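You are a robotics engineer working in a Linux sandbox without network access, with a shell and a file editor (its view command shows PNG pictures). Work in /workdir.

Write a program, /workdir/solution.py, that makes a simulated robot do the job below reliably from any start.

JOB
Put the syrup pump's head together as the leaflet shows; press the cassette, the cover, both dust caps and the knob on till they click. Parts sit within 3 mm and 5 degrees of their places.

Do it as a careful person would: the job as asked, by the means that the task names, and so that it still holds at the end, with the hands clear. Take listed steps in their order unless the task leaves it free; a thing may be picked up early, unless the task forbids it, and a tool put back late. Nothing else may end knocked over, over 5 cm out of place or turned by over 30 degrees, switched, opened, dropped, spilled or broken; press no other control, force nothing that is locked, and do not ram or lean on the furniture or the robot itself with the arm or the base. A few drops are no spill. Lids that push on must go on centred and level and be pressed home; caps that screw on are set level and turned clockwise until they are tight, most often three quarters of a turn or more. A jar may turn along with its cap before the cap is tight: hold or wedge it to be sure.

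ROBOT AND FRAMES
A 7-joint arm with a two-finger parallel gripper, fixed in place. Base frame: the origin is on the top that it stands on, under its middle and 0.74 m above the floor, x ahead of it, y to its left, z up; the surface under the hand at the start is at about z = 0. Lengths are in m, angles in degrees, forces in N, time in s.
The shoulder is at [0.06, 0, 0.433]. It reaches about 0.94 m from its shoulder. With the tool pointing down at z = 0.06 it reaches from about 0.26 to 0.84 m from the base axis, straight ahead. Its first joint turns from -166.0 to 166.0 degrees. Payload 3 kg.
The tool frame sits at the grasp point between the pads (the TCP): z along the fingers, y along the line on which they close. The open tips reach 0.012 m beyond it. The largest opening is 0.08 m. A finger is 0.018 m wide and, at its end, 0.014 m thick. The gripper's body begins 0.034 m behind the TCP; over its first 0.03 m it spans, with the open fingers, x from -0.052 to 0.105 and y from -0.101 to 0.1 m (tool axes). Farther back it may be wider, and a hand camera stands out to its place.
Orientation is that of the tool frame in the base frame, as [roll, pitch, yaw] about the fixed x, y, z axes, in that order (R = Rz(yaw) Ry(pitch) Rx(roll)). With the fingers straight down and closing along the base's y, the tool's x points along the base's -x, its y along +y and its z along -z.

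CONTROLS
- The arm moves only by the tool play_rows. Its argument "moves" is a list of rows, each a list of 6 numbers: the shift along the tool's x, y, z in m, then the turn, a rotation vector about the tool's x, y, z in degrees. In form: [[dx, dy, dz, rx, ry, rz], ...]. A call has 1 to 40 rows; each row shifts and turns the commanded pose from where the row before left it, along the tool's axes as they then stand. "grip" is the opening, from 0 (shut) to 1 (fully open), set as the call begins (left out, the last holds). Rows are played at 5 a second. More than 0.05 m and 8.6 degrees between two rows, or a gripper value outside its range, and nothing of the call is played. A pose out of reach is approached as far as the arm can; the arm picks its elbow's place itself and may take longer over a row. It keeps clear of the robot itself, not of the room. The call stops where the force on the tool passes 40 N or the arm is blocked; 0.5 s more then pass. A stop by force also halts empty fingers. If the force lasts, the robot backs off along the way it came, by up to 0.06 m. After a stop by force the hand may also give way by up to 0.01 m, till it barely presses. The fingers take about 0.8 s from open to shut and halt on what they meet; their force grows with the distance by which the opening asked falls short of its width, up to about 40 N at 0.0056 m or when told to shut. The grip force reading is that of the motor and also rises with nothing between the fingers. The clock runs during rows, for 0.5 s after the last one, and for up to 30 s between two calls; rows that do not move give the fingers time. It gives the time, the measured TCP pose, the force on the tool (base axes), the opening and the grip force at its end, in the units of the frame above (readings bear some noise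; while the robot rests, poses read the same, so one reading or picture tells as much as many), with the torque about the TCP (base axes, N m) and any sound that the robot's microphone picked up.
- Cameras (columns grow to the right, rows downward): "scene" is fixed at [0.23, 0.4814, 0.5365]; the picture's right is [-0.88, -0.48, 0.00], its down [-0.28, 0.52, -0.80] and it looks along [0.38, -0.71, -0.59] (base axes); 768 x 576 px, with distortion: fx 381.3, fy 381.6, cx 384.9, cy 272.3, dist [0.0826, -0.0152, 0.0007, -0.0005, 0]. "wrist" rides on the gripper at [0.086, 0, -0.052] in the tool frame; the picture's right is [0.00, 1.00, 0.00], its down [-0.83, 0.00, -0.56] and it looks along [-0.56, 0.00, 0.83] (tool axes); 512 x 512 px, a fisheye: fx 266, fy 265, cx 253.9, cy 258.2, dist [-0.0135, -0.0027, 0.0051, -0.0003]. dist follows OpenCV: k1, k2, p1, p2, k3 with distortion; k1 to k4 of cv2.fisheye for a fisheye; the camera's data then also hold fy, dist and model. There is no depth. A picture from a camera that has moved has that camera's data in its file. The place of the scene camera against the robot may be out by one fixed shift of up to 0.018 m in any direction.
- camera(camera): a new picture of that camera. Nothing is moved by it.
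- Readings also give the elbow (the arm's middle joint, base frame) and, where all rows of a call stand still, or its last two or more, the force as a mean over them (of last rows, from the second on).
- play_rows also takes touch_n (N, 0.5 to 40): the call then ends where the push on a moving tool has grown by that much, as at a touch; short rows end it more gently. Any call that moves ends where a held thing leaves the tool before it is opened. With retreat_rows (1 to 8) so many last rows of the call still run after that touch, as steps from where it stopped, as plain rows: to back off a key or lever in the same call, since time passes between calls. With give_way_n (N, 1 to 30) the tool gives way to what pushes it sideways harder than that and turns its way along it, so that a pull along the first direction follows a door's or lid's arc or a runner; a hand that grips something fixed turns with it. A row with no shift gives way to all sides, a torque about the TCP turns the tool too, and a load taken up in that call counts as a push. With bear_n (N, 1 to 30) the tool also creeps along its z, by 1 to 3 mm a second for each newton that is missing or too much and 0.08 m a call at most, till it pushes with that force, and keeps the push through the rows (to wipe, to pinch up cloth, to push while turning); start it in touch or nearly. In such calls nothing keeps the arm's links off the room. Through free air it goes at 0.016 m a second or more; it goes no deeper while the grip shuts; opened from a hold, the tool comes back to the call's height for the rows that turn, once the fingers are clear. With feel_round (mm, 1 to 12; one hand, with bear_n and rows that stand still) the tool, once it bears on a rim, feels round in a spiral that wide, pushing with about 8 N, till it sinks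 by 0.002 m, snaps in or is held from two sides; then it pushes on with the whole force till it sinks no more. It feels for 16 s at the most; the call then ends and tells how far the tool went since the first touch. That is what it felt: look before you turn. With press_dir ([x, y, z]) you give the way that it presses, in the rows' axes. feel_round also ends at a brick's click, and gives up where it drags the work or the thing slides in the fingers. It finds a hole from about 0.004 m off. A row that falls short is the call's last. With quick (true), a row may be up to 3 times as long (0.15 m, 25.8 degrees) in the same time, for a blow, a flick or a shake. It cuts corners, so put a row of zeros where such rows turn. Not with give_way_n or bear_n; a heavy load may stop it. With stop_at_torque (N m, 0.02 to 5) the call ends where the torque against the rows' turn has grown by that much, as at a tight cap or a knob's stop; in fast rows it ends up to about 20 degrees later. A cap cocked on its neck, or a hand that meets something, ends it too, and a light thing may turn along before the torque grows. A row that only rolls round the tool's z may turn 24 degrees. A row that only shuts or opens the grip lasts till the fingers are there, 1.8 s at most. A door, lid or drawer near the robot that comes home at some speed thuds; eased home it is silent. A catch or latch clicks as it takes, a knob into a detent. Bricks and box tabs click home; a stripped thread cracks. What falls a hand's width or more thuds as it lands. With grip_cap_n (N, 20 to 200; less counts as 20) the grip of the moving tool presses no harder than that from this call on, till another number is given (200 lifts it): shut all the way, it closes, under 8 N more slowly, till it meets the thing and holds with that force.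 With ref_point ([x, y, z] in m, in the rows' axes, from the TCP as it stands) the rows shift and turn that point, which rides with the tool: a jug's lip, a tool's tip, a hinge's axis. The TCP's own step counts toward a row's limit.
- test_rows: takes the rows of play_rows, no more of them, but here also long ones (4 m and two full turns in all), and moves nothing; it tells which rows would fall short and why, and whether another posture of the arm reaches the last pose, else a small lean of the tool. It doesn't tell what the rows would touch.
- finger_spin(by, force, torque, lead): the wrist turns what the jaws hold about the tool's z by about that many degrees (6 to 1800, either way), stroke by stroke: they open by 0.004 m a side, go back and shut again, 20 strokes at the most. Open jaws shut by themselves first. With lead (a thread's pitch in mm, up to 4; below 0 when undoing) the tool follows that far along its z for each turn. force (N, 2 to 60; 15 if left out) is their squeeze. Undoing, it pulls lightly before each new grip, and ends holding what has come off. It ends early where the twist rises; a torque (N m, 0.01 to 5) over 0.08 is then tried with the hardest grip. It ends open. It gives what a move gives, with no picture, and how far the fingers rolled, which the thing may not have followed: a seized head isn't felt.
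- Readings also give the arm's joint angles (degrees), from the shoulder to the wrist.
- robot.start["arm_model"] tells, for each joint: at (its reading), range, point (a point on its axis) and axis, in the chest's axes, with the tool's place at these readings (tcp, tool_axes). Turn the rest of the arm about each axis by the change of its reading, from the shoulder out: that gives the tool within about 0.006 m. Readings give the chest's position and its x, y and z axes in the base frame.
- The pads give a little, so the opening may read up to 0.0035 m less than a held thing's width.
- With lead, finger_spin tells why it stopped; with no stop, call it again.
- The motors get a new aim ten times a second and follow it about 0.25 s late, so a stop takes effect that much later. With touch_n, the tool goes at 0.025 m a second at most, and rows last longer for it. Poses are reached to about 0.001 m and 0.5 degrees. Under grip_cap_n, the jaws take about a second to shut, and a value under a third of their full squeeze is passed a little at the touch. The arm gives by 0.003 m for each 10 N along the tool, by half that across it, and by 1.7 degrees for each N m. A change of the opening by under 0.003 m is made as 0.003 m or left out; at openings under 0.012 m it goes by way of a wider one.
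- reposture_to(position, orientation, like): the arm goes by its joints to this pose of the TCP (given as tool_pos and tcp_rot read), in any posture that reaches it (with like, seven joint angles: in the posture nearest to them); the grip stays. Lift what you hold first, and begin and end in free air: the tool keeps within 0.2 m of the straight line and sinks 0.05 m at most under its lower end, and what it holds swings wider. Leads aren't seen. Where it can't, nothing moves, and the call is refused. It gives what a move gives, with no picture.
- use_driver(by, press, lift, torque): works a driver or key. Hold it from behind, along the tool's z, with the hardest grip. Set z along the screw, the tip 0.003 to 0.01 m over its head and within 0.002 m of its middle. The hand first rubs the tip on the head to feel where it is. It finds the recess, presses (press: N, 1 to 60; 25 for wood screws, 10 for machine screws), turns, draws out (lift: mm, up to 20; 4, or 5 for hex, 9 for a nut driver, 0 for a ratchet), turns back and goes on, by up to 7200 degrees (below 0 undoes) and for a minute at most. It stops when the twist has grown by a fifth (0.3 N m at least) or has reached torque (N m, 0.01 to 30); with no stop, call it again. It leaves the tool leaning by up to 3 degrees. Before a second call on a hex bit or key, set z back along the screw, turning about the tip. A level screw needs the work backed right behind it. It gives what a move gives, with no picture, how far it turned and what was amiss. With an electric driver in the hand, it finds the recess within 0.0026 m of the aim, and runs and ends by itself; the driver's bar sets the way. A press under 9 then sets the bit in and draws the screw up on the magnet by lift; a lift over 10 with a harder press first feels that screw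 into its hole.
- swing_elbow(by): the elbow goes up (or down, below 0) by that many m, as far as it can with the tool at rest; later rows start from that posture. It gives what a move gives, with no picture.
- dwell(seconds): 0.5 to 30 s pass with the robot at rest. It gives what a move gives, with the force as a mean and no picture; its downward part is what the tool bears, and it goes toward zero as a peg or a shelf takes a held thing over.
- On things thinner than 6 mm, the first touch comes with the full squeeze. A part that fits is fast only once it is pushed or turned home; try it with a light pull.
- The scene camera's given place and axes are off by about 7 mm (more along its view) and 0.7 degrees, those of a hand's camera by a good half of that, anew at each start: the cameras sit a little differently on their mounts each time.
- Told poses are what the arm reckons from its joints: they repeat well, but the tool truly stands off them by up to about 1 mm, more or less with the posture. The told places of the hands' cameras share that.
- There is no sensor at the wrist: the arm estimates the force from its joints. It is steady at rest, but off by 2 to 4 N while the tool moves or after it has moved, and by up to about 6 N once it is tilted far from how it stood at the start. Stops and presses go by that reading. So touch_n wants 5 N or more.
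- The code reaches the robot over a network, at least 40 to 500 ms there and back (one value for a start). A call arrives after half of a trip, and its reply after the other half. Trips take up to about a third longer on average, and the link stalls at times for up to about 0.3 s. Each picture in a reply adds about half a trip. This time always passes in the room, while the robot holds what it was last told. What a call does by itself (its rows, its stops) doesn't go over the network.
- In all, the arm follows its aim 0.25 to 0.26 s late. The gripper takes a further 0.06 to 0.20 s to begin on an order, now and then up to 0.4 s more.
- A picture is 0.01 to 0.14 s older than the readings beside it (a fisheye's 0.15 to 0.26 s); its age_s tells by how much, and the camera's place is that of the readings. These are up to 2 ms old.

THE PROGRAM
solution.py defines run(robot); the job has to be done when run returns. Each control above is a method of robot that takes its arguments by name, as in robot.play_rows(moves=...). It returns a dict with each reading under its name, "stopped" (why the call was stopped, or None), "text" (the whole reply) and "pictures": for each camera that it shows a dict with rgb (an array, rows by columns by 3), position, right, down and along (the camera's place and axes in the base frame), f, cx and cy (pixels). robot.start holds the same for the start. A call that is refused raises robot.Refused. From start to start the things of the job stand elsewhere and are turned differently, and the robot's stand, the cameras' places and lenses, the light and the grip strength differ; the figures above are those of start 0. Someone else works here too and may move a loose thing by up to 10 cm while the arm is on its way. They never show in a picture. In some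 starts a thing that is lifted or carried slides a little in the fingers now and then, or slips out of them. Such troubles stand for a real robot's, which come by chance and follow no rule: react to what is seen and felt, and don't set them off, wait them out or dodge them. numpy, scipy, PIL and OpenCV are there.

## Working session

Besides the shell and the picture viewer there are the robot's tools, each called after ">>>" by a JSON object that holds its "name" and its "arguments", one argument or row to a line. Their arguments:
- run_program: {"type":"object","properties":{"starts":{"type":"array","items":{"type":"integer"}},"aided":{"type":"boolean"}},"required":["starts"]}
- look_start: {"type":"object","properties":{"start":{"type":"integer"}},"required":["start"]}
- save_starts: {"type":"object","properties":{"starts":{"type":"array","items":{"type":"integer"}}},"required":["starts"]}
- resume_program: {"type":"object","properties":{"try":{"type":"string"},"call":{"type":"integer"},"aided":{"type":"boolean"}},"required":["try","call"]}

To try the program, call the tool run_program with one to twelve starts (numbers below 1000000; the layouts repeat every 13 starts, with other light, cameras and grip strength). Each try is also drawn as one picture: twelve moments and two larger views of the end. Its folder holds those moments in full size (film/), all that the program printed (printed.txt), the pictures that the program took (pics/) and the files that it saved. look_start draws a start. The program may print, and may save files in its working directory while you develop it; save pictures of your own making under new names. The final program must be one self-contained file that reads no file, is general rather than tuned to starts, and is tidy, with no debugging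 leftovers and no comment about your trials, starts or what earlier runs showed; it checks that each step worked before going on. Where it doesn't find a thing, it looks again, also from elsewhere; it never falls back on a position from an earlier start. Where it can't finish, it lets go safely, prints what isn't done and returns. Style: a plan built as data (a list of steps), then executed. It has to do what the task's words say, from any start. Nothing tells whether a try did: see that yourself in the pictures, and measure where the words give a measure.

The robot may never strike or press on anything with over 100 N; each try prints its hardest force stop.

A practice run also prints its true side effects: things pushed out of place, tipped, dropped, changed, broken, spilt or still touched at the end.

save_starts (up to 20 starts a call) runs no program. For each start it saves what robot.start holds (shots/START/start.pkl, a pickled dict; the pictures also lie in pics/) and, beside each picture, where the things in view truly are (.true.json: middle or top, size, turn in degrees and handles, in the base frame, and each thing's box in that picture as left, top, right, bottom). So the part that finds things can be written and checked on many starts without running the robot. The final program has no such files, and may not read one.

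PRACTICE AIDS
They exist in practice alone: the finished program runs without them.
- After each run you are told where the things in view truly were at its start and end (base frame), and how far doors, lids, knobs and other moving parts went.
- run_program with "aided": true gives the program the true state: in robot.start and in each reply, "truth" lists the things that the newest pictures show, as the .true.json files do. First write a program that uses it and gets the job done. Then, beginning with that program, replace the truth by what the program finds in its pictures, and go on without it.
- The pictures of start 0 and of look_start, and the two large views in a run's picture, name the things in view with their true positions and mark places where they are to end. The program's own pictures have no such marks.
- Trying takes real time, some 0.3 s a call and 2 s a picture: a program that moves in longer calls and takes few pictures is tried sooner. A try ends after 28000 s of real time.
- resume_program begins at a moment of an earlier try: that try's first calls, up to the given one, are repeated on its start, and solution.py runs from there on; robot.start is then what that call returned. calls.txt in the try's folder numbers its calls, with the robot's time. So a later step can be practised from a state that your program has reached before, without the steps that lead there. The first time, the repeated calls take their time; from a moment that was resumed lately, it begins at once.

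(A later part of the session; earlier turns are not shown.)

```bash
cd /workdir; grep -v '^   \. ' runs/012_start12/printed.txt | cut -c1-520; grep -n -A3 'view 27' runs/010_start0/printed.txt | cut -c1-260;  grep -n -B2 -A3 'view 35' runs/010_start0/printed.txt | cut -c1-260; grep -n -m3 'rotor onto the shaft:' runs/010_start0/printed.txt
```

```text
outward 0 heading 0 J [  11.     4.6  -10.4  156.1    2.8   19.4 -182. ]
{'stopped': None, 'text': "would fall short: row 2 (row 2: the arm would meet the robot's body; short by 0.006 m and 0.0 degrees; no clear posture reaches the last pose from here; it does with the tool turned by [15.0, 0.0, 0.0] degrees about the base axes)", 'would fall short': "row 2 (row 2: the arm would meet the robot's body; short by 0.006 m and 0.0 degrees; no clear posture reaches the last pose from here; it does with the tool turned by [15.0, 0.0, 0.0] degrees about the base axes)", 'truth': [{'name': 'pump
{'stopped': None, 'text': 'every row is in reach', 'every row is in reach': '', 'truth': [{'name': 'pump drive', 'centre': [0.453, -0.124, 0.063], 'size': [0.2, 0.14, 0.106], 'yaw': 180.0, 'tilt': 0, 'foot_top_z': [0.01, 0.116]}, {'name': 'pump rotor', 'centre': [0.628, -0.125, 0.027], 'size': [0.056, 0.056, 0.034], 'yaw': 180.0, 'tilt': 0, 'foot_top_z': [0.01, 0.044]}, {'name': 'pump roller', 'centre': [0.724, -0.015, 0.019], 'size': [0.016, 0.015, 0.018], 'yaw': 90.0, 'tilt': 0, 'foot_top_z': [0.01, 0.028]}, {'na
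  z 30 100:40(span 251) 120:25(span 219) 140: 5(span 202) 160: 0(span 209) 180: 0(span 217) 200: 0(span 226) 230: 0(span 242)
{'stopped': None, 'text': "would fall short: row 2 (row 2: the arm would meet the robot's body; short by 0.01 m and 0.0 degrees; no clear posture reaches the last pose from here; it does with the tool turned by [-11.0, 11.0, 0.0] degrees about the base axes)", 'would fall short': "row 2 (row 2: the arm would meet the robot's body; short by 0.01 m and 0.0 degrees; no clear posture reaches the last pose from here; it does with the tool turned by [-11.0, 11.0, 0.0] degrees about the base axes)", 'truth': [{'name': 'pu
{'stopped': None, 'text': 'every row is in reach', 'every row is in reach': '', 'truth': [{'name': 'pump drive', 'centre': [0.453, -0.124, 0.063], 'size': [0.2, 0.14, 0.106], 'yaw': 180.0, 'tilt': 0, 'foot_top_z': [0.01, 0.116]}, {'name': 'pump rotor', 'centre': [0.628, -0.125, 0.027], 'size': [0.056, 0.056, 0.034], 'yaw': 180.0, 'tilt': 0, 'foot_top_z': [0.01, 0.044]}, {'name': 'pump roller', 'centre': [0.724, -0.015, 0.019], 'size': [0.016, 0.015, 0.018], 'yaw': 90.0, 'tilt': 0, 'foot_top_z': [0.01, 0.028]}, {'na
  z 60 100: --          120:30(span 210) 140:10(span 178) 160: 0(span 181) 180: 0(span 190) 200: 0(span 200) 230: 0(span 219)
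{'stopped': None, 'text': "would fall short: row 2 (row 2: the arm would meet the robot's body; short by 0.014 m and 0.0 degrees; no clear posture reaches the last pose from here; it does with the tool turned by [0.0, 15.0, 0.0] degrees about the base axes)", 'would fall short': "row 2 (row 2: the arm would meet the robot's body; short by 0.014 m and 0.0 degrees; no clear posture reaches the last pose from here; it does with the tool turned by [0.0, 15.0, 0.0] degrees about the base axes)", 'truth': [{'name': 'pump
  z 100 100: --          120:35(span 201) 140:30(span 200) 160: 0(span 145) 180: 0(span 156) 200: 0(span 169) 230: 0(span 190)
outward 0 heading 45 J [ 63.5   9.7 -58.6 155.3  23.3  21.3 118.3]
  z 30 100: --          120:40(span 264) 140:30(span 246) 160:10(span 214) 180: 0(span 217) 200: 0(span 226) 230: 0(span 242)
  z 60 100: --          120: --          140:25(span 209) 160:10(span 189) 180: 0(span 190) 200: 0(span 200) 230: 0(span 219)
  z 100 100: --          120: --          140:30(span 200) 160:10(span 158) 180: 0(span 156) 200: 0(span 169) 230: 0(span 190)
outward 0 heading 90 J [ 58.3   8.5 -54.1 155.4  19.9  20.9  76.1]
  z 30 100: --          120: --          140:40(span 279) 160:25(span 245) 180:10(span 225) 200: 0(span 226) 230: 0(span 242)
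  z 60 100: --          120: --          140: --          160:35(span 257) 180:15(span 211) 200: 0(span 200) 230: 0(span 219)
  z 100 100: --          120: --          140: --          160:35(span 236) 180:20(span 200) 200: 0(span 169) 230: 0(span 190)
outward 0 heading -90 J [ 28.9   5.  -27.4 156.1   6.5  19.5 -94.4]
  z 30 100: --          120: --          140:40(span 279) 160:25(span 245) 180:15(span 234) 200: 0(span 226) 230: 0(span 242)
  z 60 100: --          120: --          140: --          160:35(span 257) 180:15(span 211) 200: 5(span 206) 230: 0(span 219)
  z 100 100: --          120: --          140: --          160:35(span 236) 180:20(span 200) 200: 5(span 177) 230: 0(span 190)
outward 0 heading 180 J [ 41.2   6.  -38.8 155.9  10.9  19.7  -7.8]
  z 30 100: --          120: --          140:40(span 279) 160:30(span 260) 180:10(span 225) 200: 0(span 226) 230: 0(span 242)
  z 60 100: --          120: --          140:40(span 259) 160:30(span 240) 180:20(span 224) 200: 5(span 206) 230: 0(span 219)
  z 100 100: --          120: --          140:40(span 237) 160:30(span 217) 180:20(span 200) 200:10(span 188) 230: 0(span 190)
outward -42 heading 0 J [   1.4    6.   -41.   155.8   11.    20.1 -188.2]
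  z 30 100: --          120: --          140: --          160:25(span 245) 180:10(span 225) 200: 0(span 226) 230: 0(span 242)
  z 60 100: --          120: --          140: --          160:15(span 198) 180: 0(span 190) 200: 0(span 200) 230: 0(span 219)
  z 100 100: --          120: --          140: --          160: 0(span 145) 180: 0(span 156) 200: 0(span 169) 230: 0(span 190)
outward -42 heading 45 J [ 25.   10.5 -61.6 155.1  25.6  22.  117. ]
  z 30 100: --          120: --          140: --          160:30(span 260) 180:10(span 225) 200: 0(span 226) 230: 0(span 242)
  z 60 100: --          120: --          140:20(span 196) 160: 5(span 183) 180: 0(span 190) 200: 0(span 200) 230: 0(span 219)
  z 100 100: --          120: --          140:25(span 183) 160: 5(span 150) 180: 0(span 156) 200: 0(span 169) 230: 0(span 190)
outward -42 heading 90 J [ 18.    9.  -55.6 155.3  21.2  21.   75. ]
  z 30 100: --          120: --          140: --          160: --          180:35(span 291) 200:25(span 274) 230: 5(span 248)
  z 60 100: --          120: --          140: --          160: --          180:20(span 224) 200:10(span 214) 230: 0(span 219)
  z 100 100: --          120: --          140: --          160:30(span 217) 180:15(span 185) 200: 0(span 169) 230: 0(span 190)
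outward -42 heading -90 J [-10.1   5.3 -30.1 156.    7.7  19.6 -95.5]
  z 30 100: --          120: --          140: --          160: --          180:35(span 291) 200:25(span 274) 230: 0(span 242)
  z 60 100: --          120: --          140: --          160: --          180:20(span 224) 200:10(span 214) 230: 0(span 219)
  z 100 100: --          120: --          140: --          160:30(span 217) 180:15(span 185) 200: 0(span 169) 230: 0(span 190)
outward -42 heading 180 J [ -1.    5.8 -38.7 156.1  10.4  19.7  -7.4]
  z 30 100: --          120: --          140:40(span 279) 160:25(span 245) 180:20(span 245) 200:20(span 259) 230: 5(span 248)
  z 60 100: --          120: --          140: --          160:30(span 240) 180:15(span 211) 200: 0(span 200) 230: 0(span 219)
  z 100 100: --          120: --          140: --          160: --          180:15(span 185) 200: 5(span 177) 230: 0(span 190)
98:   view 27
99-  part (565.19 37.39 10.36 yaw 178.59 tilt 0.00) -> (565.00 37.35 10.11 yaw 178.59 tilt 0.00) [-0.22 -0.24] [0.97, 0.7, 0.75]
100-   . t196.7 p[565.4  37.5  27.1] e[0.5 0.4 1.8] r[-0.3 -0.1 -0.2] F[-0.8  0.2  1.5] o25.5 J[5, 44, -1, 127, 2, 8, 95] stopped in row 11: the force on the tool changed by as much as was asked; the commanded pose now lies on the row's line, as far along as t
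101-first roller onto its pin: the fingers met something beside the roller
140-   . t253.5 p[563.3 -32.7  97.5] e[-0.   0.  -0.5] r[ 0.   0.  -0.1] F[-0.1  0.2  0.9] o25.5 J[2, 33, -4, 133, 8, 15, 82]
141-   . t256.2 p[564.9  37.2  49. ] e[-0.3 -0.4 -0.5] r[ 0.   0.  -0.1] F[-0.5  0.3  1.4] o25.5 J[9, 41, -3, 129, 10, 10, 88]
142:   view 35
143-  part (565.15 37.60 9.45 yaw 178.59 tilt 0.00) -> (565.01 37.60 9.94 yaw 178.59 tilt 0.00) [-0.09 -0.06] [0.89, 0.81, 0.84]
144-   . t259.5 p[565.1  37.8  26.9] e[-0.2 -0.2  0.5] r[-0.2 -0.1 -0.2] F[-1.   0.5  3. ] o25.5 J[9, 44, -3, 127, 11, 9, 88]
145-   . t261.4 p[565.1  37.6  26.8] e[-0.2 -0.4  0.4] r[-0.4 -0.1 -0.3] F[-0.8  0.2  3.1] o14.7 J[9, 44, -3, 127, 11, 9, 88]
```

```bash
cd /workdir/dev; ls; wc -l v_*.py; cat build.py; cat v_core.py
```

```text
base.py
build.py
cam.py
debug.py
h5.npy
h5b.npy
lib.py
mfit.py
old
order.txt
show.sh
t.py
v_arm.py
v_bench.py
v_core.py
v_fit.py
v_hand.py
v_job.py
v_parts.py
x_reach.py
  142 v_arm.py
  159 v_bench.py
  302 v_core.py
  117 v_fit.py
  110 v_hand.py
  271 v_job.py
  166 v_parts.py
 1267 total
"""build.py [final] [extra.py]: writes /workdir/solution.py"""
import sys
src=''.join(open(f'/workdir/dev/{n}.py').read() for n in open('/workdir/dev/order.txt').read().split())
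if 'final' in sys.argv:
    src=''.join(l for l in src.splitlines(True) if not l.rstrip().endswith('#D'))
else:
    src+=open('/workdir/dev/debug.py').read()
    for a in sys.argv[1:]: src+='\n\n'+open('/workdir/dev/'+a).read()
compile(src,'solution','exec')
open('/workdir/solution.py','w').write(src); print(len(src.splitlines()),'lines')
"""Puts the syrup pump's head together in the leaflet's order.

The hand camera finds each part and its seat by laying outline models over its pictures. PLAN lists the
steps and Job carries them out. Lengths are in mm and angles in degrees; only the robot's calls use metres.
"""
import copy
import re
from dataclasses import dataclass
from functools import cached_property, lru_cache

import cv2
import numpy as np
from scipy.spatial.transform import Rotation


class Setback(Exception):
    """Something went other than planned, and the step may be tried again."""


# ---------------------------------------------------------------- frames

UP = np.array([0.0, 0.0, 1.0])


def frame(pos=(0, 0, 0), turn=(0, 0, 0)):
    """A 4 x 4 pose from a place and a rotation vector."""
    pose = np.eye(4)
    pose[:3, :3] = cv2.Rodrigues(np.radians(np.array(turn, float)))[0]
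    pose[:3, 3] = pos
    return pose


def flat(x=0.0, y=0.0, z=0.0, yaw=0.0):
    return frame((x, y, z), (0, 0, yaw))


def inv(pose):
    return np.linalg.inv(pose)


def apply(pose, points):
    return np.asarray(points, float) @ pose[:3, :3].T + pose[:3, 3]


def shifted(pose, shift):
    return frame(shift) @ pose


def raised(pose, height):
    return shifted(pose, height * UP)


def turned(pose, turn):
    """The pose turned about its own origin, by a rotation vector in the base's axes."""
    return frame(pose[:3, 3], turn) @ frame(-pose[:3, 3]) @ pose


def turn_of(pose):
    return Rotation.from_matrix(pose[:3, :3]).as_rotvec(degrees=True)


def yaw_of(pose):
    return np.degrees(np.arctan2(pose[1, 0] - pose[0, 1], pose[0, 0] + pose[1, 1]))


def tilt_of(pose):
    return np.degrees(np.arccos(np.clip(pose[2, 2], -1, 1)))


def toward(angle):
    return np.array([np.cos(np.radians(angle)), np.sin(np.radians(angle)), 0.0])


def wrap(angle, period=360.0):
    return (angle + period / 2) % period - period / 2


def norm(vector):
    return float(np.linalg.norm(vector))


def apart(a, b):
    """The level distance between two poses."""
    return norm(a[:2, 3] - b[:2, 3])


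def mix(a, b, share):
    return a + share * (b - a)


def square_of_shifts(half, step):
    line = np.arange(-round(half / step), round(half / step) + 1) * step
    x, y = np.meshgrid(line, line)
    return np.c_[x.ravel(), y.ravel(), np.zeros(x.size)]


def disc_of_shifts(radius, step):
    shifts = square_of_shifts(radius, step)
    return shifts[np.linalg.norm(shifts, axis=1) <= radius + step / 2]


# ---------------------------------------------------------------- pictures

PLAIN, GREEN, RED, YELLOW, BLUE = range(5)


class View:
    """One picture with its lens; `told` is the camera's pose as the robot gives it."""

    def __init__(self, picture):
        self.rgb = np.asarray(picture["rgb"])
        self.image = cv2.GaussianBlur(self.rgb.astype(np.float32), (0, 0), 0.6)
        self.focal = np.array([picture["f"], picture.get("fy", picture["f"])])
        self.centre = np.array([picture["cx"], picture["cy"]])
        self.dist = np.array(picture.get("dist", np.zeros(5)), float)
        self.fisheye = picture.get("model") == "fisheye"
        u, _, vt = np.linalg.svd(np.column_stack([picture[k] for k in ("right", "down", "along")]))
        self.told = frame(1000 * np.array(picture["position"]))
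        self.told[:3, :3] = u @ vt
        self.pose, self.tool, self.occluders, self.contrasts = self.told, None, [], {}

    @property
    def eye(self):
        return self.pose[:3, 3]

    @cached_property
    def colours(self):
        r, g, b = np.moveaxis(np.log(self.image + 8), 2, 0)
        red, blue = r - g, b - g
        tests = [red > 0.45, (blue < -0.45) & (red > -0.08), (blue > 0.1) & (blue - red > 0.45), red + blue < -0.26]
        return np.select(tests, [RED, YELLOW, BLUE, GREEN], PLAIN)

    def contrast(self, blur):
        """The colour gradients' tensor (xx, xy, yy) per pixel, relative to the local brightness."""
        blur = max(0.8, round(2.5 * blur) / 2.5)
        if blur not in self.contrasts:
            soft = cv2.GaussianBlur(self.image, (0, 0), blur)
            level = 8 * (cv2.blur(soft.mean(2), (7, 7)) + 40)[..., None] * 1.3 / np.hypot(blur, 1)
            gx, gy = cv2.Sobel(soft, cv2.CV_32F, 1, 0) / level, cv2.Sobel(soft, cv2.CV_32F, 0, 1) / level
            self.contrasts[blur] = np.dstack([(gx * gx).sum(2), (gx * gy).sum(2), (gy * gy).sum(2)])
        return self.contrasts[blur]

    def lens(self, points):
        """Pixels of points that are given in the camera's own axes."""
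        xy, z, k = points[..., :2], points[..., 2:], self.dist
        r = np.maximum(np.linalg.norm(xy, axis=-1, keepdims=True), 1e-9)
        if self.fisheye:
            t = np.arctan2(r, z)
            s = t * t
            bent = t * (1 + s * (k[0] + s * (k[1] + s * (k[2] + s * k[3]))))
        else:
            t = np.minimum(r / np.maximum(z, 1e-6), 2.0)
            s = t * t
            bent = t * (1 + s * (k[0] + s * (k[1] + s * k[4])))
        return self.centre + self.focal * xy * bent / r

    def project(self, points):
        return self.lens(apply(inv(self.pose), points))

    def inside(self, pixels):
        height, width = self.rgb.shape[:2]
        u, v = pixels[..., 0], pixels[..., 1]
        ok = (u > 4) & (u < width - 5) & (v > 4) & (v < height - 5)
        if self.fisheye:
            ok &= np.linalg.norm((pixels - self.centre) / self.focal, axis=-1) < 1.03
        return ok

    def sees(self, points, others=()):
        """Which points are in the picture, and behind neither the hand nor one of the (shape, pose) given."""
        seen = self.inside(self.project(points))
        for shape, pose in (*self.occluders, *others):
            back = inv(pose)
            seen &= ~shape.hides(apply(back, points), apply(back, self.eye), 0.8)
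        return seen

    def sample(self, pixels, image):
        pixels = pixels.astype(np.float32)
        return cv2.remap(image, pixels[..., 0], pixels[..., 1], cv2.INTER_LINEAR, borderMode=cv2.BORDER_REPLICATE)

    def colour_at(self, points):
        """The colour class that the picture shows at each point; -1 outside it."""
        pixels = self.project(points)
        inside = self.inside(pixels)
        u, v = np.moveaxis(np.rint(pixels * inside[..., None]).astype(int), -1, 0)
        return np.where(inside, self.colours[v, u], -1)


# ---------------------------------------------------------------- outline models

class Shape:
    """The edges and colours that a thing shows in a picture, and the solids that it is made of."""

    def __init__(self, spacing=1.0):
        self.spacing = spacing
        self.points, self.tangents, self.inked = np.zeros((0, 3)), np.zeros((0, 3)), np.zeros(0, bool)
        self.spots, self.tints = np.zeros((0, 3)), np.zeros(0, int)
        self.flanks, self.cylinders, self.boxes = [], [], []

    def edge(self, points, tangents, inked=False):
        self.points = np.vstack([self.points, points])
        self.tangents = np.vstack([self.tangents, np.broadcast_to(tangents, points.shape)])
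        self.inked = np.r_[self.inked, np.full(len(points), inked)]
        return self

    def ring(self, x, y, z, radius, start=0, end=360, count=None):
        count = count or max(8, int(np.radians(end - start) * radius / self.spacing))
        a = np.radians(start + (end - start) * (np.arange(count) + 0.5) / count)
        c, s = np.cos(a), np.sin(a)
        return self.edge(np.c_[x + radius * c, y + radius * s, np.full(count, z)], np.c_[-s, c, 0 * c])

    def line(self, a, b, inked=False):
        """A step in colour, or with `inked` the middle of a thin dark stroke."""
        a, b = np.array(a, float), np.array(b, float)
        count = max(3, int(norm(b - a) / self.spacing))
        along = 0.08 + 0.84 * (np.arange(count)[:, None] + 0.5) / count
        return self.edge(a + along * (b - a), (b - a) / norm(b - a), inked)

    def rectangle(self, x0, x1, y0, y1, z):
        corners = [(x0, y0, z), (x1, y0, z), (x1, y1, z), (x0, y1, z)]
        for i in range(4):
            self.line(corners[i - 1], corners[i])
        return self

    def flank(self, x, y, radius, z0, z1):
        """The two side outlines of an upright cylinder."""
        self.flanks.append((x, y, radius, z0, z1))
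        return self

    def tint(self, colour, x, y, z, radius, count=4):
        """Spots on a circle that have this colour."""
        spots = [np.array([x, y, z]) + radius * toward(360 * k / count) for k in range(count)]
        self.spots, self.tints = np.vstack([self.spots, spots]), np.r_[self.tints, [colour] * count]
        return self

    def cylinder(self, x, y, radius, z0, z1):
        self.cylinders.append((x, y, radius, z0, z1))
        return self

    def box(self, x0, x1, y0, y1, z0, z1):
        self.boxes.append((np.array([x0, y0, z0], float), np.array([x1, y1, z1], float)))
        return self

    def carrying(self, riders):
        """This shape together with round things, each given as (shape, place), that sit on it."""
        whole = copy.deepcopy(self)
        for shape, (dx, dy, dz) in riders:
            whole.edge(shape.points + (dx, dy, dz), shape.tangents)
            whole.flanks += [(x + dx, y + dy, r, z0 + dz, z1 + dz) for x, y, r, z0, z1 in shape.flanks]
            whole.cylinders += [(x + dx, y + dy, r, z0 + dz, z1 + dz) for x, y, r, z0, z1 in shape.cylinders]
        return whole

    @cached_property
    def hull(self):
        """Points on the solids' end faces, close enough for no finger to pass between them."""
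        points = []
        for x, y, radius, *ends in self.cylinders:
            for r in np.arange(radius, 0, -9):
                angles = np.linspace(0, 360, 6 + int(r), endpoint=False)
                points += [np.array([x, y, z]) + r * toward(a) for a in angles for z in ends]
        for near, far in self.boxes:
            xs, ys = (np.linspace(a, b, 2 + int((b - a) / 10)) for a, b in zip(near[:2], far[:2]))
            points += [(x, y, z) for x in xs for y in ys for z in (near[2], far[2])]
        return np.array(points)

    def hides(self, points, eye, margin=0.0):
        """Which of the points lie behind a solid, seen from the eye (all in the shape's frame)."""
        ray = eye - points
        ray = np.where(np.abs(ray) < 1e-9, 1e-9, ray)
        hidden = np.zeros(len(points), bool)
        for x, y, radius, z0, z1 in self.cylinders:
            t0, t1 = (z0 - margin - points[:, 2]) / ray[:, 2], (z1 + margin - points[:, 2]) / ray[:, 2]
            low, high = np.maximum(np.minimum(t0, t1), 0), np.minimum(np.maximum(t0, t1), 1)
            off = points[:, :2] - (x, y)
            t = np.clip(-(off * ray[:, :2]).sum(1) / (ray[:, :2] ** 2).sum(1), low, high)
            hidden |= (low < high) & (np.linalg.norm(off + t[:, None] * ray[:, :2], axis=1) < radius + margin)
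        for near, far in self.boxes:
            t0, t1 = (near - margin - points) / ray, (far + margin - points) / ray
            hidden |= np.maximum(np.minimum(t0, t1).max(1), 0) < np.minimum(np.maximum(t0, t1).min(1), 1)
        return hidden

    def lowest(self, pose):
        return apply(pose, self.hull)[:, 2].min()

    def strikes(self, pose, points, margin):
        """Whether the shape, let down from above to this pose, would come that near to one of the points."""
        back = inv(pose)
        return bool(self.hides(apply(back, points), apply(back, pose[:3, 3] - 1e6 * UP), margin).any())

    def outline(self, eye):
        """Points, tangents and kinds of the edges that face the eye."""
        points, tangents, inked = [self.points], [self.tangents], [self.inked]
        for x, y, radius, z0, z1 in self.flanks:
            heights = np.linspace(z0, z1, max(3, round((z1 - z0) / self.spacing)))[:, None] * UP
            away = eye[:2] - (x, y)
            spread = np.arccos(min(1.0, radius / max(norm(away), 1e-6)))
            for angle in np.degrees(np.arctan2(away[1], away[0]) + np.array([-spread, spread])):
                points.append(heights + (x, y, 0) + radius * toward(angle))
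                tangents.append(np.tile(UP, (len(heights), 1)))
                inked.append(np.zeros(len(heights), bool))
        points = np.vstack(points)
        seen = ~self.hides(points, eye, -0.25)
        return points[seen], np.vstack(tangents)[seen], np.concatenate(inked)[seen]
```

```bash
cd /workdir/dev; cat v_fit.py v_parts.py
```

```text
# ---------------------------------------------------------------- laying models over pictures

def visible_edges(view, shape, pose, others=()):
    """The shape's edges in this view: points in its own frame, their pixels, pixel normals and kinds."""
    points, tangents, inked = shape.outline(apply(inv(pose), view.eye))
    world = apply(pose, points)
    pixels = view.project(world)
    along = view.project(apply(pose, points + 0.2 * tangents)) - pixels
    length = np.linalg.norm(along, axis=1)
    seen = view.sees(world, others) & (length > 0.03 * view.focal[0] / np.linalg.norm(world - view.eye, axis=1))
    normals = along[:, ::-1] * (1, -1) / np.maximum(length, 1e-9)[:, None]
    return points[seen], pixels[seen], normals[seen], inked[seen]


def match(view, shape, pose, others, reach):
    """Pairs the shape's visible edge points with the picture's nearest edges, and says how clear these are."""
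    points, pixels, normals, inked = visible_edges(view, shape, pose, others)
    if not len(points):
        return points, pixels, normals, np.zeros(0)
    steps = np.arange(-reach - 2, reach + 2.01, 0.5)
    across = pixels[:, None] + steps[None, :, None] * normals[:, None]
    side = (normals[:, ::-1] * (1, -1))[:, None]
    profile = sum(view.sample(across + k * side, view.image) for k in (-1, 0, 1)) / 3
    level = profile.mean((1, 2))[:, None] + 40
    slope = np.linalg.norm(profile[:, 4:-2] - profile[:, 2:-4], axis=2) / level
    dip = (profile[:, 6:] + profile[:, :-6] - 2 * profile[:, 3:-3]).mean(2) / level
    strength, steps = np.where(inked[:, None], dip, slope), steps[4:-4]
    before, peak, after = strength[:, :-2], strength[:, 1:-1], strength[:, 2:]
    merit = np.where((peak >= before) & (peak > after), peak, 0) * np.exp(-(steps / reach) ** 2)
    best = np.arange(len(points)), merit.argmax(1)
    before, peak, after = before[best], peak[best], after[best]
    offsets = steps[best[1]] + 0.25 * (before - after) / np.minimum(before - 2 * peak + after, -1e-9)
    clear = np.clip((peak - 0.015) / 0.06, 0, 1) * (merit[best] > 0)
    return points, pixels + np.where(clear > 0, offsets, 0)[:, None] * normals, normals, clear


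def misfit(view, camera, pose, pairs):
    points, found, normals, _ = pairs
    return ((view.lens(apply(inv(camera) @ pose, points)) - found) * normals).sum(1)


def solve(residuals, clear, start, spread, scale):
    """Robust Gauss-Newton on pixel residuals; `spread` is each unknown's prior doubt, 0 to keep it fixed."""
    x, free = start.copy(), np.flatnonzero(spread)
    for _ in range(3):
        r = residuals(x)
        slopes = np.column_stack([(residuals(x + 0.01 * np.eye(len(x))[i]) - r) / 0.01 for i in free])
        weight = clear / (1 + (r / scale) ** 2) ** 2
        prior = 1 / spread[free] ** 2
        x[free] -= np.linalg.solve(slopes.T @ (weight[:, None] * slopes) + np.diag(prior),
                                   slopes.T @ (weight * r) + prior * x[free])
    return x


def agreement(view, shape, pose, others=()):
    """The share of the shape's visible edges that the picture shows just there."""
    pairs = match(view, shape, pose, others, 2)
    if len(pairs[0]) < 12:
        return 0.0
    return float(np.mean(np.minimum(2 * pairs[3], 1) * (np.abs(misfit(view, view.pose, pose, pairs)) < 0.9)))


def fit(views, shape, guess, spread, others=(), pivot=None):
    """Refines a pose on the pictures' edges. `spread` is the doubt in shift and turn, about itself or a pivot."""
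    x, spread = np.zeros(6), np.array(spread, float)
    pivot = frame(guess[:3, 3]) if pivot is None else pivot

    def pose_at(x):
        return pivot @ frame(x[:3], x[3:]) @ inv(pivot) @ guess

    def residuals(x):
        return np.concatenate([misfit(v, v.pose, pose_at(x), p) for v, p in zip(views, pairs)])

    for reach in (4, 3, 2, 2):
        pairs = [match(view, shape, pose_at(x), others, reach) for view in views]
        clear = np.concatenate([p[3] for p in pairs])
        if len(clear) < 12:
            return guess
        x = solve(residuals, clear, x, spread, 0.45 * reach)
    return pose_at(x)


def search(view, shape, guess, shifts, grain, yaws=(0,), others=(), tinted=False):
    """Tries the guess at every shift and yaw; gives the score and the pose that lie best on the picture's edges."""
    best = (0.0, guess)
    blur = 0.6 * grain * view.focal[0] / norm(guess[:3, 3] - view.eye)
    for yaw in yaws:
        pose, tried = turned(guess, yaw * UP), shifts
        if tinted:
            right = view.colour_at(apply(pose, shape.spots)[None] + shifts[:, None]) == shape.tints
            tried = shifts[right.mean(1) > 0.7]
            if not len(tried):
                continue
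        points, _, normals, _ = visible_edges(view, shape, pose, others)
        if len(points) < 20:
            continue
        pick = np.linspace(0, len(points) - 1, min(len(points), 70)).astype(int)
        nx, ny = normals[pick].T
        pixels = view.project(apply(pose, points[pick])[None] + tried[:, None])
        xx, xy, yy = np.moveaxis(view.sample(pixels, view.contrast(blur)), 2, 0)
        across = np.sqrt(np.maximum(xx * nx * nx + 2 * xy * nx * ny + yy * ny * ny, 0))
        along = np.sqrt(np.maximum(xx * ny * ny - 2 * xy * nx * ny + yy * nx * nx, 0))
        score = (np.maximum(across - along, 0) / (across + 0.025)).mean(1)
        if score.max() > best[0]:
            best = (float(score.max()), shifted(pose, tried[score.argmax()]))
    return best


def home_in(view, shape, guess, radius, yaw, others=()):
    """The pose within that radius and yaw of the guess that suits the picture best."""
    for grain in ((radius / 7, radius / 35) if radius > 4 else (radius / 5,)):
        guess = search(view, shape, guess, disc_of_shifts(radius, grain), grain,
                       np.unique(np.linspace(-yaw, yaw, 7)), others)[1]
        radius, yaw = grain, yaw / 4
    return fit([view], shape, guess, (3, 3, 1, 0, 0, 3 if yaw else 0), others)


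# ---------------------------------------------------------------- the pump's parts

MAT_HALF, MAT_TOP = np.array([330.0, 150.0]), 10.0
DRIVE_HALF, DRIVE_MIDDLE, DRIVE_TOP = np.array([100.0, 70.0]), np.array([23.0, -11.5, 0.0]), 72.3
SPINDLE = (92.0, -48.0)
PIN = 14.14
CORNERS = ((1, 1), (-1, 1), (-1, -1), (1, -1))
PORT_X, PORT_Y = 31.0, -51.0


def drive_shape():
    """Its frame lies on the top at the shaft, x toward the display and y toward the back."""
    shape = Shape().rectangle(72.1, 112.2, 18.15, 40.05, 0).ring(0, 0, 0.2, 11.1)
    for angle in range(-45, 226, 30):
        shape.line((*SPINDLE, 0) + 15.7 * toward(angle), (*SPINDLE, 0) + 18.3 * toward(angle), inked=True)
    for x in (-36.15, -32.2, -25.8, 39.1):
        shape.line((x, -73.5, 0), (x, -68, 0), inked=True)
    shape.line((37, -66.9, 0), (42, -66.9, 0), inked=True)
    shape.cylinder(-55, 0, 3, 0, 44).cylinder(55, 0, 4, 0, 44).cylinder(*SPINDLE, 3, 0, 12)
    return shape.box(-3.5, 3.5, -3.5, 3.5, 0, 30).box(-77, 123, -81.5, 58.5, MAT_TOP - DRIVE_TOP, -0.5)


def rotor_shape():
    shape = Shape().ring(0, 0, 4.3, 28, count=100).rectangle(-3.7, 3.7, -3.7, 3.7, 34).flank(0, 0, 7.4, 14, 30)
    for sx, sy in CORNERS:
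        shape.flank(sx * PIN, sy * PIN, 2.4, 16, 26).ring(sx * PIN, sy * PIN, 27, 2.45, count=20)
        shape.cylinder(sx * PIN, sy * PIN, 2.4, 4, 27).cylinder(sx * PIN, sy * PIN, 1.7, 27, 29)
    return shape.cylinder(0, 0, 7.4, 4, 33.8).cylinder(0, 0, 28, 0, 4.3).tint(BLUE, 0, 0, 4.3, 22, 8)


def roller_shape():
    shape = Shape(0.7).ring(0, 0, 18, 7.85).ring(0, 0, 18, 2.7).ring(0, 0, 0, 7.85).flank(0, 0, 7.85, 1, 17)
    return shape.cylinder(0, 0, 7.85, 0, 18).tint(PLAIN, 0, 0, 18, 5.3)


def star_shape():
    """The arm at +x +y is the pointed one."""
    shape = Shape(0.8).ring(0, 0, 4, 8.3).ring(PIN, PIN, 4, 7.5, 50, 135)
    shape.line((19.4, 8.8, 4), (23.2, 13.6, 4)).line((23.2, 14.2, 4), (19.2, 19.8, 4))
    for k, (sx, sy) in enumerate(CORNERS):
        if k:
            shape.ring(sx * PIN, sy * PIN, 4, 7.5, 90 * k - 45, 90 * k + 135)
        shape.line((sx * 3.7, sy * 14.3, 4), (sx * 8.8, sy * 19.4, 4))
        shape.line((sx * 14.3, sy * 3.7, 4), (sx * 19.4, sy * 8.8, 4))
        shape.ring(sx * PIN, sy * PIN, 4, 2.85).cylinder(sx * PIN, sy * PIN, 7.5, 0, 4)
    return shape.cylinder(0, 0, 14.5, 0, 4).tint(PLAIN, 0, 0, 4, 11.5, 8)


def cassette_shape():
    """Its frame lies under the middle between the ears; the red port is at -x."""
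    shape = Shape(1.5).ring(0, 0, 38, 43.9, 0, 180).ring(0, 0, 38, 34, 0, 180)
    shape.line((-22, -60, 38), (22, -60, 38)).line((-30, -41, 38), (30, -41, 38))
    for side, bore, colour in ((-1, 3.05, RED), (1, 4.05, YELLOW)):
        shape.line((side * 43.9, -10, 38), (side * 43.9, -55, 38)).line((side * 34, 0, 38), (side * 34, -40, 38))
        shape.ring(side * 55, 0, 38, 8.7, -10 - 90 * side, 190 - 90 * side).ring(side * 55, 0, 38, bore, count=20)
        shape.ring(side * PORT_X, PORT_Y, 38.4, 8.95, count=48).tint(colour, side * PORT_X, PORT_Y, 38.4, 6.3, 6)
        shape.cylinder(side * PORT_X, PORT_Y, 3.5, 38, 50).cylinder(side * 55, 0, 8.7, 0, 38)
        shape.box(side * 39 - 4.9, side * 39 + 4.9, -60, 0, 0, 38)
    for angle in range(6, 180, 12):
        shape.cylinder(*39 * toward(angle)[:2], 4.9, 0, 38)
    return shape.box(-43.9, 43.9, -60, -41, 0, 38).tint(PLAIN, 0, -50.5, 38, 6, 2)


def cover_shape():
    """Only its blue grip shows well."""
    shape = Shape(0.8).ring(0, 0, 25.6, 10.7).ring(0, 0, 14.4, 10.7).flank(0, 0, 10.7, 15, 25)
    return shape.cylinder(0, 0, 10.7, 14.4, 25.6).cylinder(0, 0, 42, 0, 9.6).tint(BLUE, 0, 0, 25.6, 6.5)


def cap_shape(colour):
    shape = Shape(0.7).ring(0, 0, 16.8, 6.95).ring(0, 0, 0, 6.9).flank(0, 0, 6.9, 1, 15.5)
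    return shape.cylinder(0, 0, 6.9, 0, 16.8).tint(colour, 0, 0, 16.8, 3.5)


def knob_shape():
    """Its sides mirror the room, so only its top face counts."""
    shape = Shape(0.7).ring(0, 0, 18.3, 10.55).tint(PLAIN, 0, 0, 18.3, 6)
    return shape.cylinder(0, 0, 10.55, 0, 18.3).cylinder(0, 0, 12, 0, 3)


def leaflet_room():
    """The room behind the mat, in the mat's frame, where the leaflet leans back on its stand."""
    shape = Shape()
    for k in range(6):
        shape.box(-60, 560, 186 + 17 * k, 195 + 17 * k, 0, 45 * k + 35)
    return shape


@dataclass(frozen=True, eq=False)
class Hold:
    """A way to take a part: the TCP's place on it, its width there, and the headings of the hand's camera."""
    point: tuple
    width: float
    headings: tuple = tuple(range(0, 360, 15))
    cost: float = 0.0


@dataclass(frozen=True, eq=False)
class Kind:
    """A sort of part. After a turn by `period` it looks much the same; a round one has 0."""
    name: str
    shape: Shape
    radius: float
    holds: tuple = ()
    period: float = 0.0
    keyed: bool = False
    stands_at: float = 0.0
    landmark: tuple = (0, 0, 0)

    @property
    def grain(self):
        return max(1.1, self.radius / 22)

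    @property
    def yaw_step(self):
        return np.degrees(2 * self.grain / self.radius) if self.period else 0.0


SQUARE = (0, 90, 180, 270)
DRIVE = Kind("drive", drive_shape(), 120, period=360, landmark=(55, -15, 0))
ROTOR = Kind("rotor", rotor_shape(), 28, (Hold((0, 0, 28), 14.8, SQUARE),), period=90)
ROLLER = Kind("roller", roller_shape(), 8, (Hold((0, 0, 16), 15.7),))
STAR = Kind("star plate", star_shape(), 27, (Hold((0, 0, 11.5), 36, SQUARE),), period=90, keyed=True, stands_at=4.5)
CASSETTE = Kind("cassette", cassette_shape(), 60, (Hold((0, -50.5, 35), 19, (0, 180)),
                                                   Hold((-39, -24, 38), 10, (90, 270), cost=3),
                                                   Hold((39, -24, 38), 10, (90, 270), cost=3)),
                period=360, keyed=True, landmark=(0, -25, 38))
COVER = Kind("cover", cover_shape(), 11, (Hold((0, 0, 26), 21.4),))
RED_CAP = Kind("red cap", cap_shape(RED), 7, (Hold((0, 0, 16), 14),))
YELLOW_CAP = Kind("yellow cap", cap_shape(YELLOW), 7, (Hold((0, 0, 16), 14),))
KNOB = Kind("knob", knob_shape(), 12, (Hold((0, 0, 17), 22.5),))


# ---------------------------------------------------------------- the plan

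@dataclass(frozen=True, eq=False)
class Step:
    """One part goes onto `base`, at `seat` in that one's frame, sliding on by `depth`.

    `facing` is the heading, in the same frame, from which the hand's camera sees the seat best.
    `press` is where the fingertips then push till the part clicks.
    """
    title: str
    kind: Kind
    base: Kind
    seat: tuple
    depth: float
    facing: float
    press: Hold = None


PLAN = [
    Step("rotor onto the shaft", ROTOR, DRIVE, (0, 0, 1.5), 28, 180),
    Step("first roller onto its pin", ROLLER, ROTOR, (PIN, PIN, 5), 24, 45),
    Step("second roller onto its pin", ROLLER, ROTOR, (-PIN, PIN, 5), 24, 135),
    Step("third roller onto its pin", ROLLER, ROTOR, (-PIN, -PIN, 5), 24, 225),
    Step("fourth roller onto its pin", ROLLER, ROTOR, (PIN, -PIN, 5), 24, 315),
    Step("star plate over the pins", STAR, ROTOR, (0, 0, 23), 11, 180),
    Step("cassette onto the posts", CASSETTE, DRIVE, (0, 0, 0), 44, 180, Hold((0, 0, 38), 66, (90, 270))),
    Step("cover onto the cassette", COVER, CASSETTE, (0, 0, 31.7), 6.5, 270, Hold((0, 0, 25.6), 0)),
    Step("red cap onto the red port", RED_CAP, CASSETTE, (-PORT_X, PORT_Y, 38.4), 12, 225, Hold((0, 0, 16.8), 0)),
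    Step("yellow cap onto the yellow port", YELLOW_CAP, CASSETTE, (PORT_X, PORT_Y, 38.4), 12, 315, Hold((0, 0, 16.8), 0)),
    Step("knob onto the spindle", KNOB, DRIVE, (*SPINDLE, 0.3), 12, 0, Hold((0, 0, 18.3), 0)),
]
```

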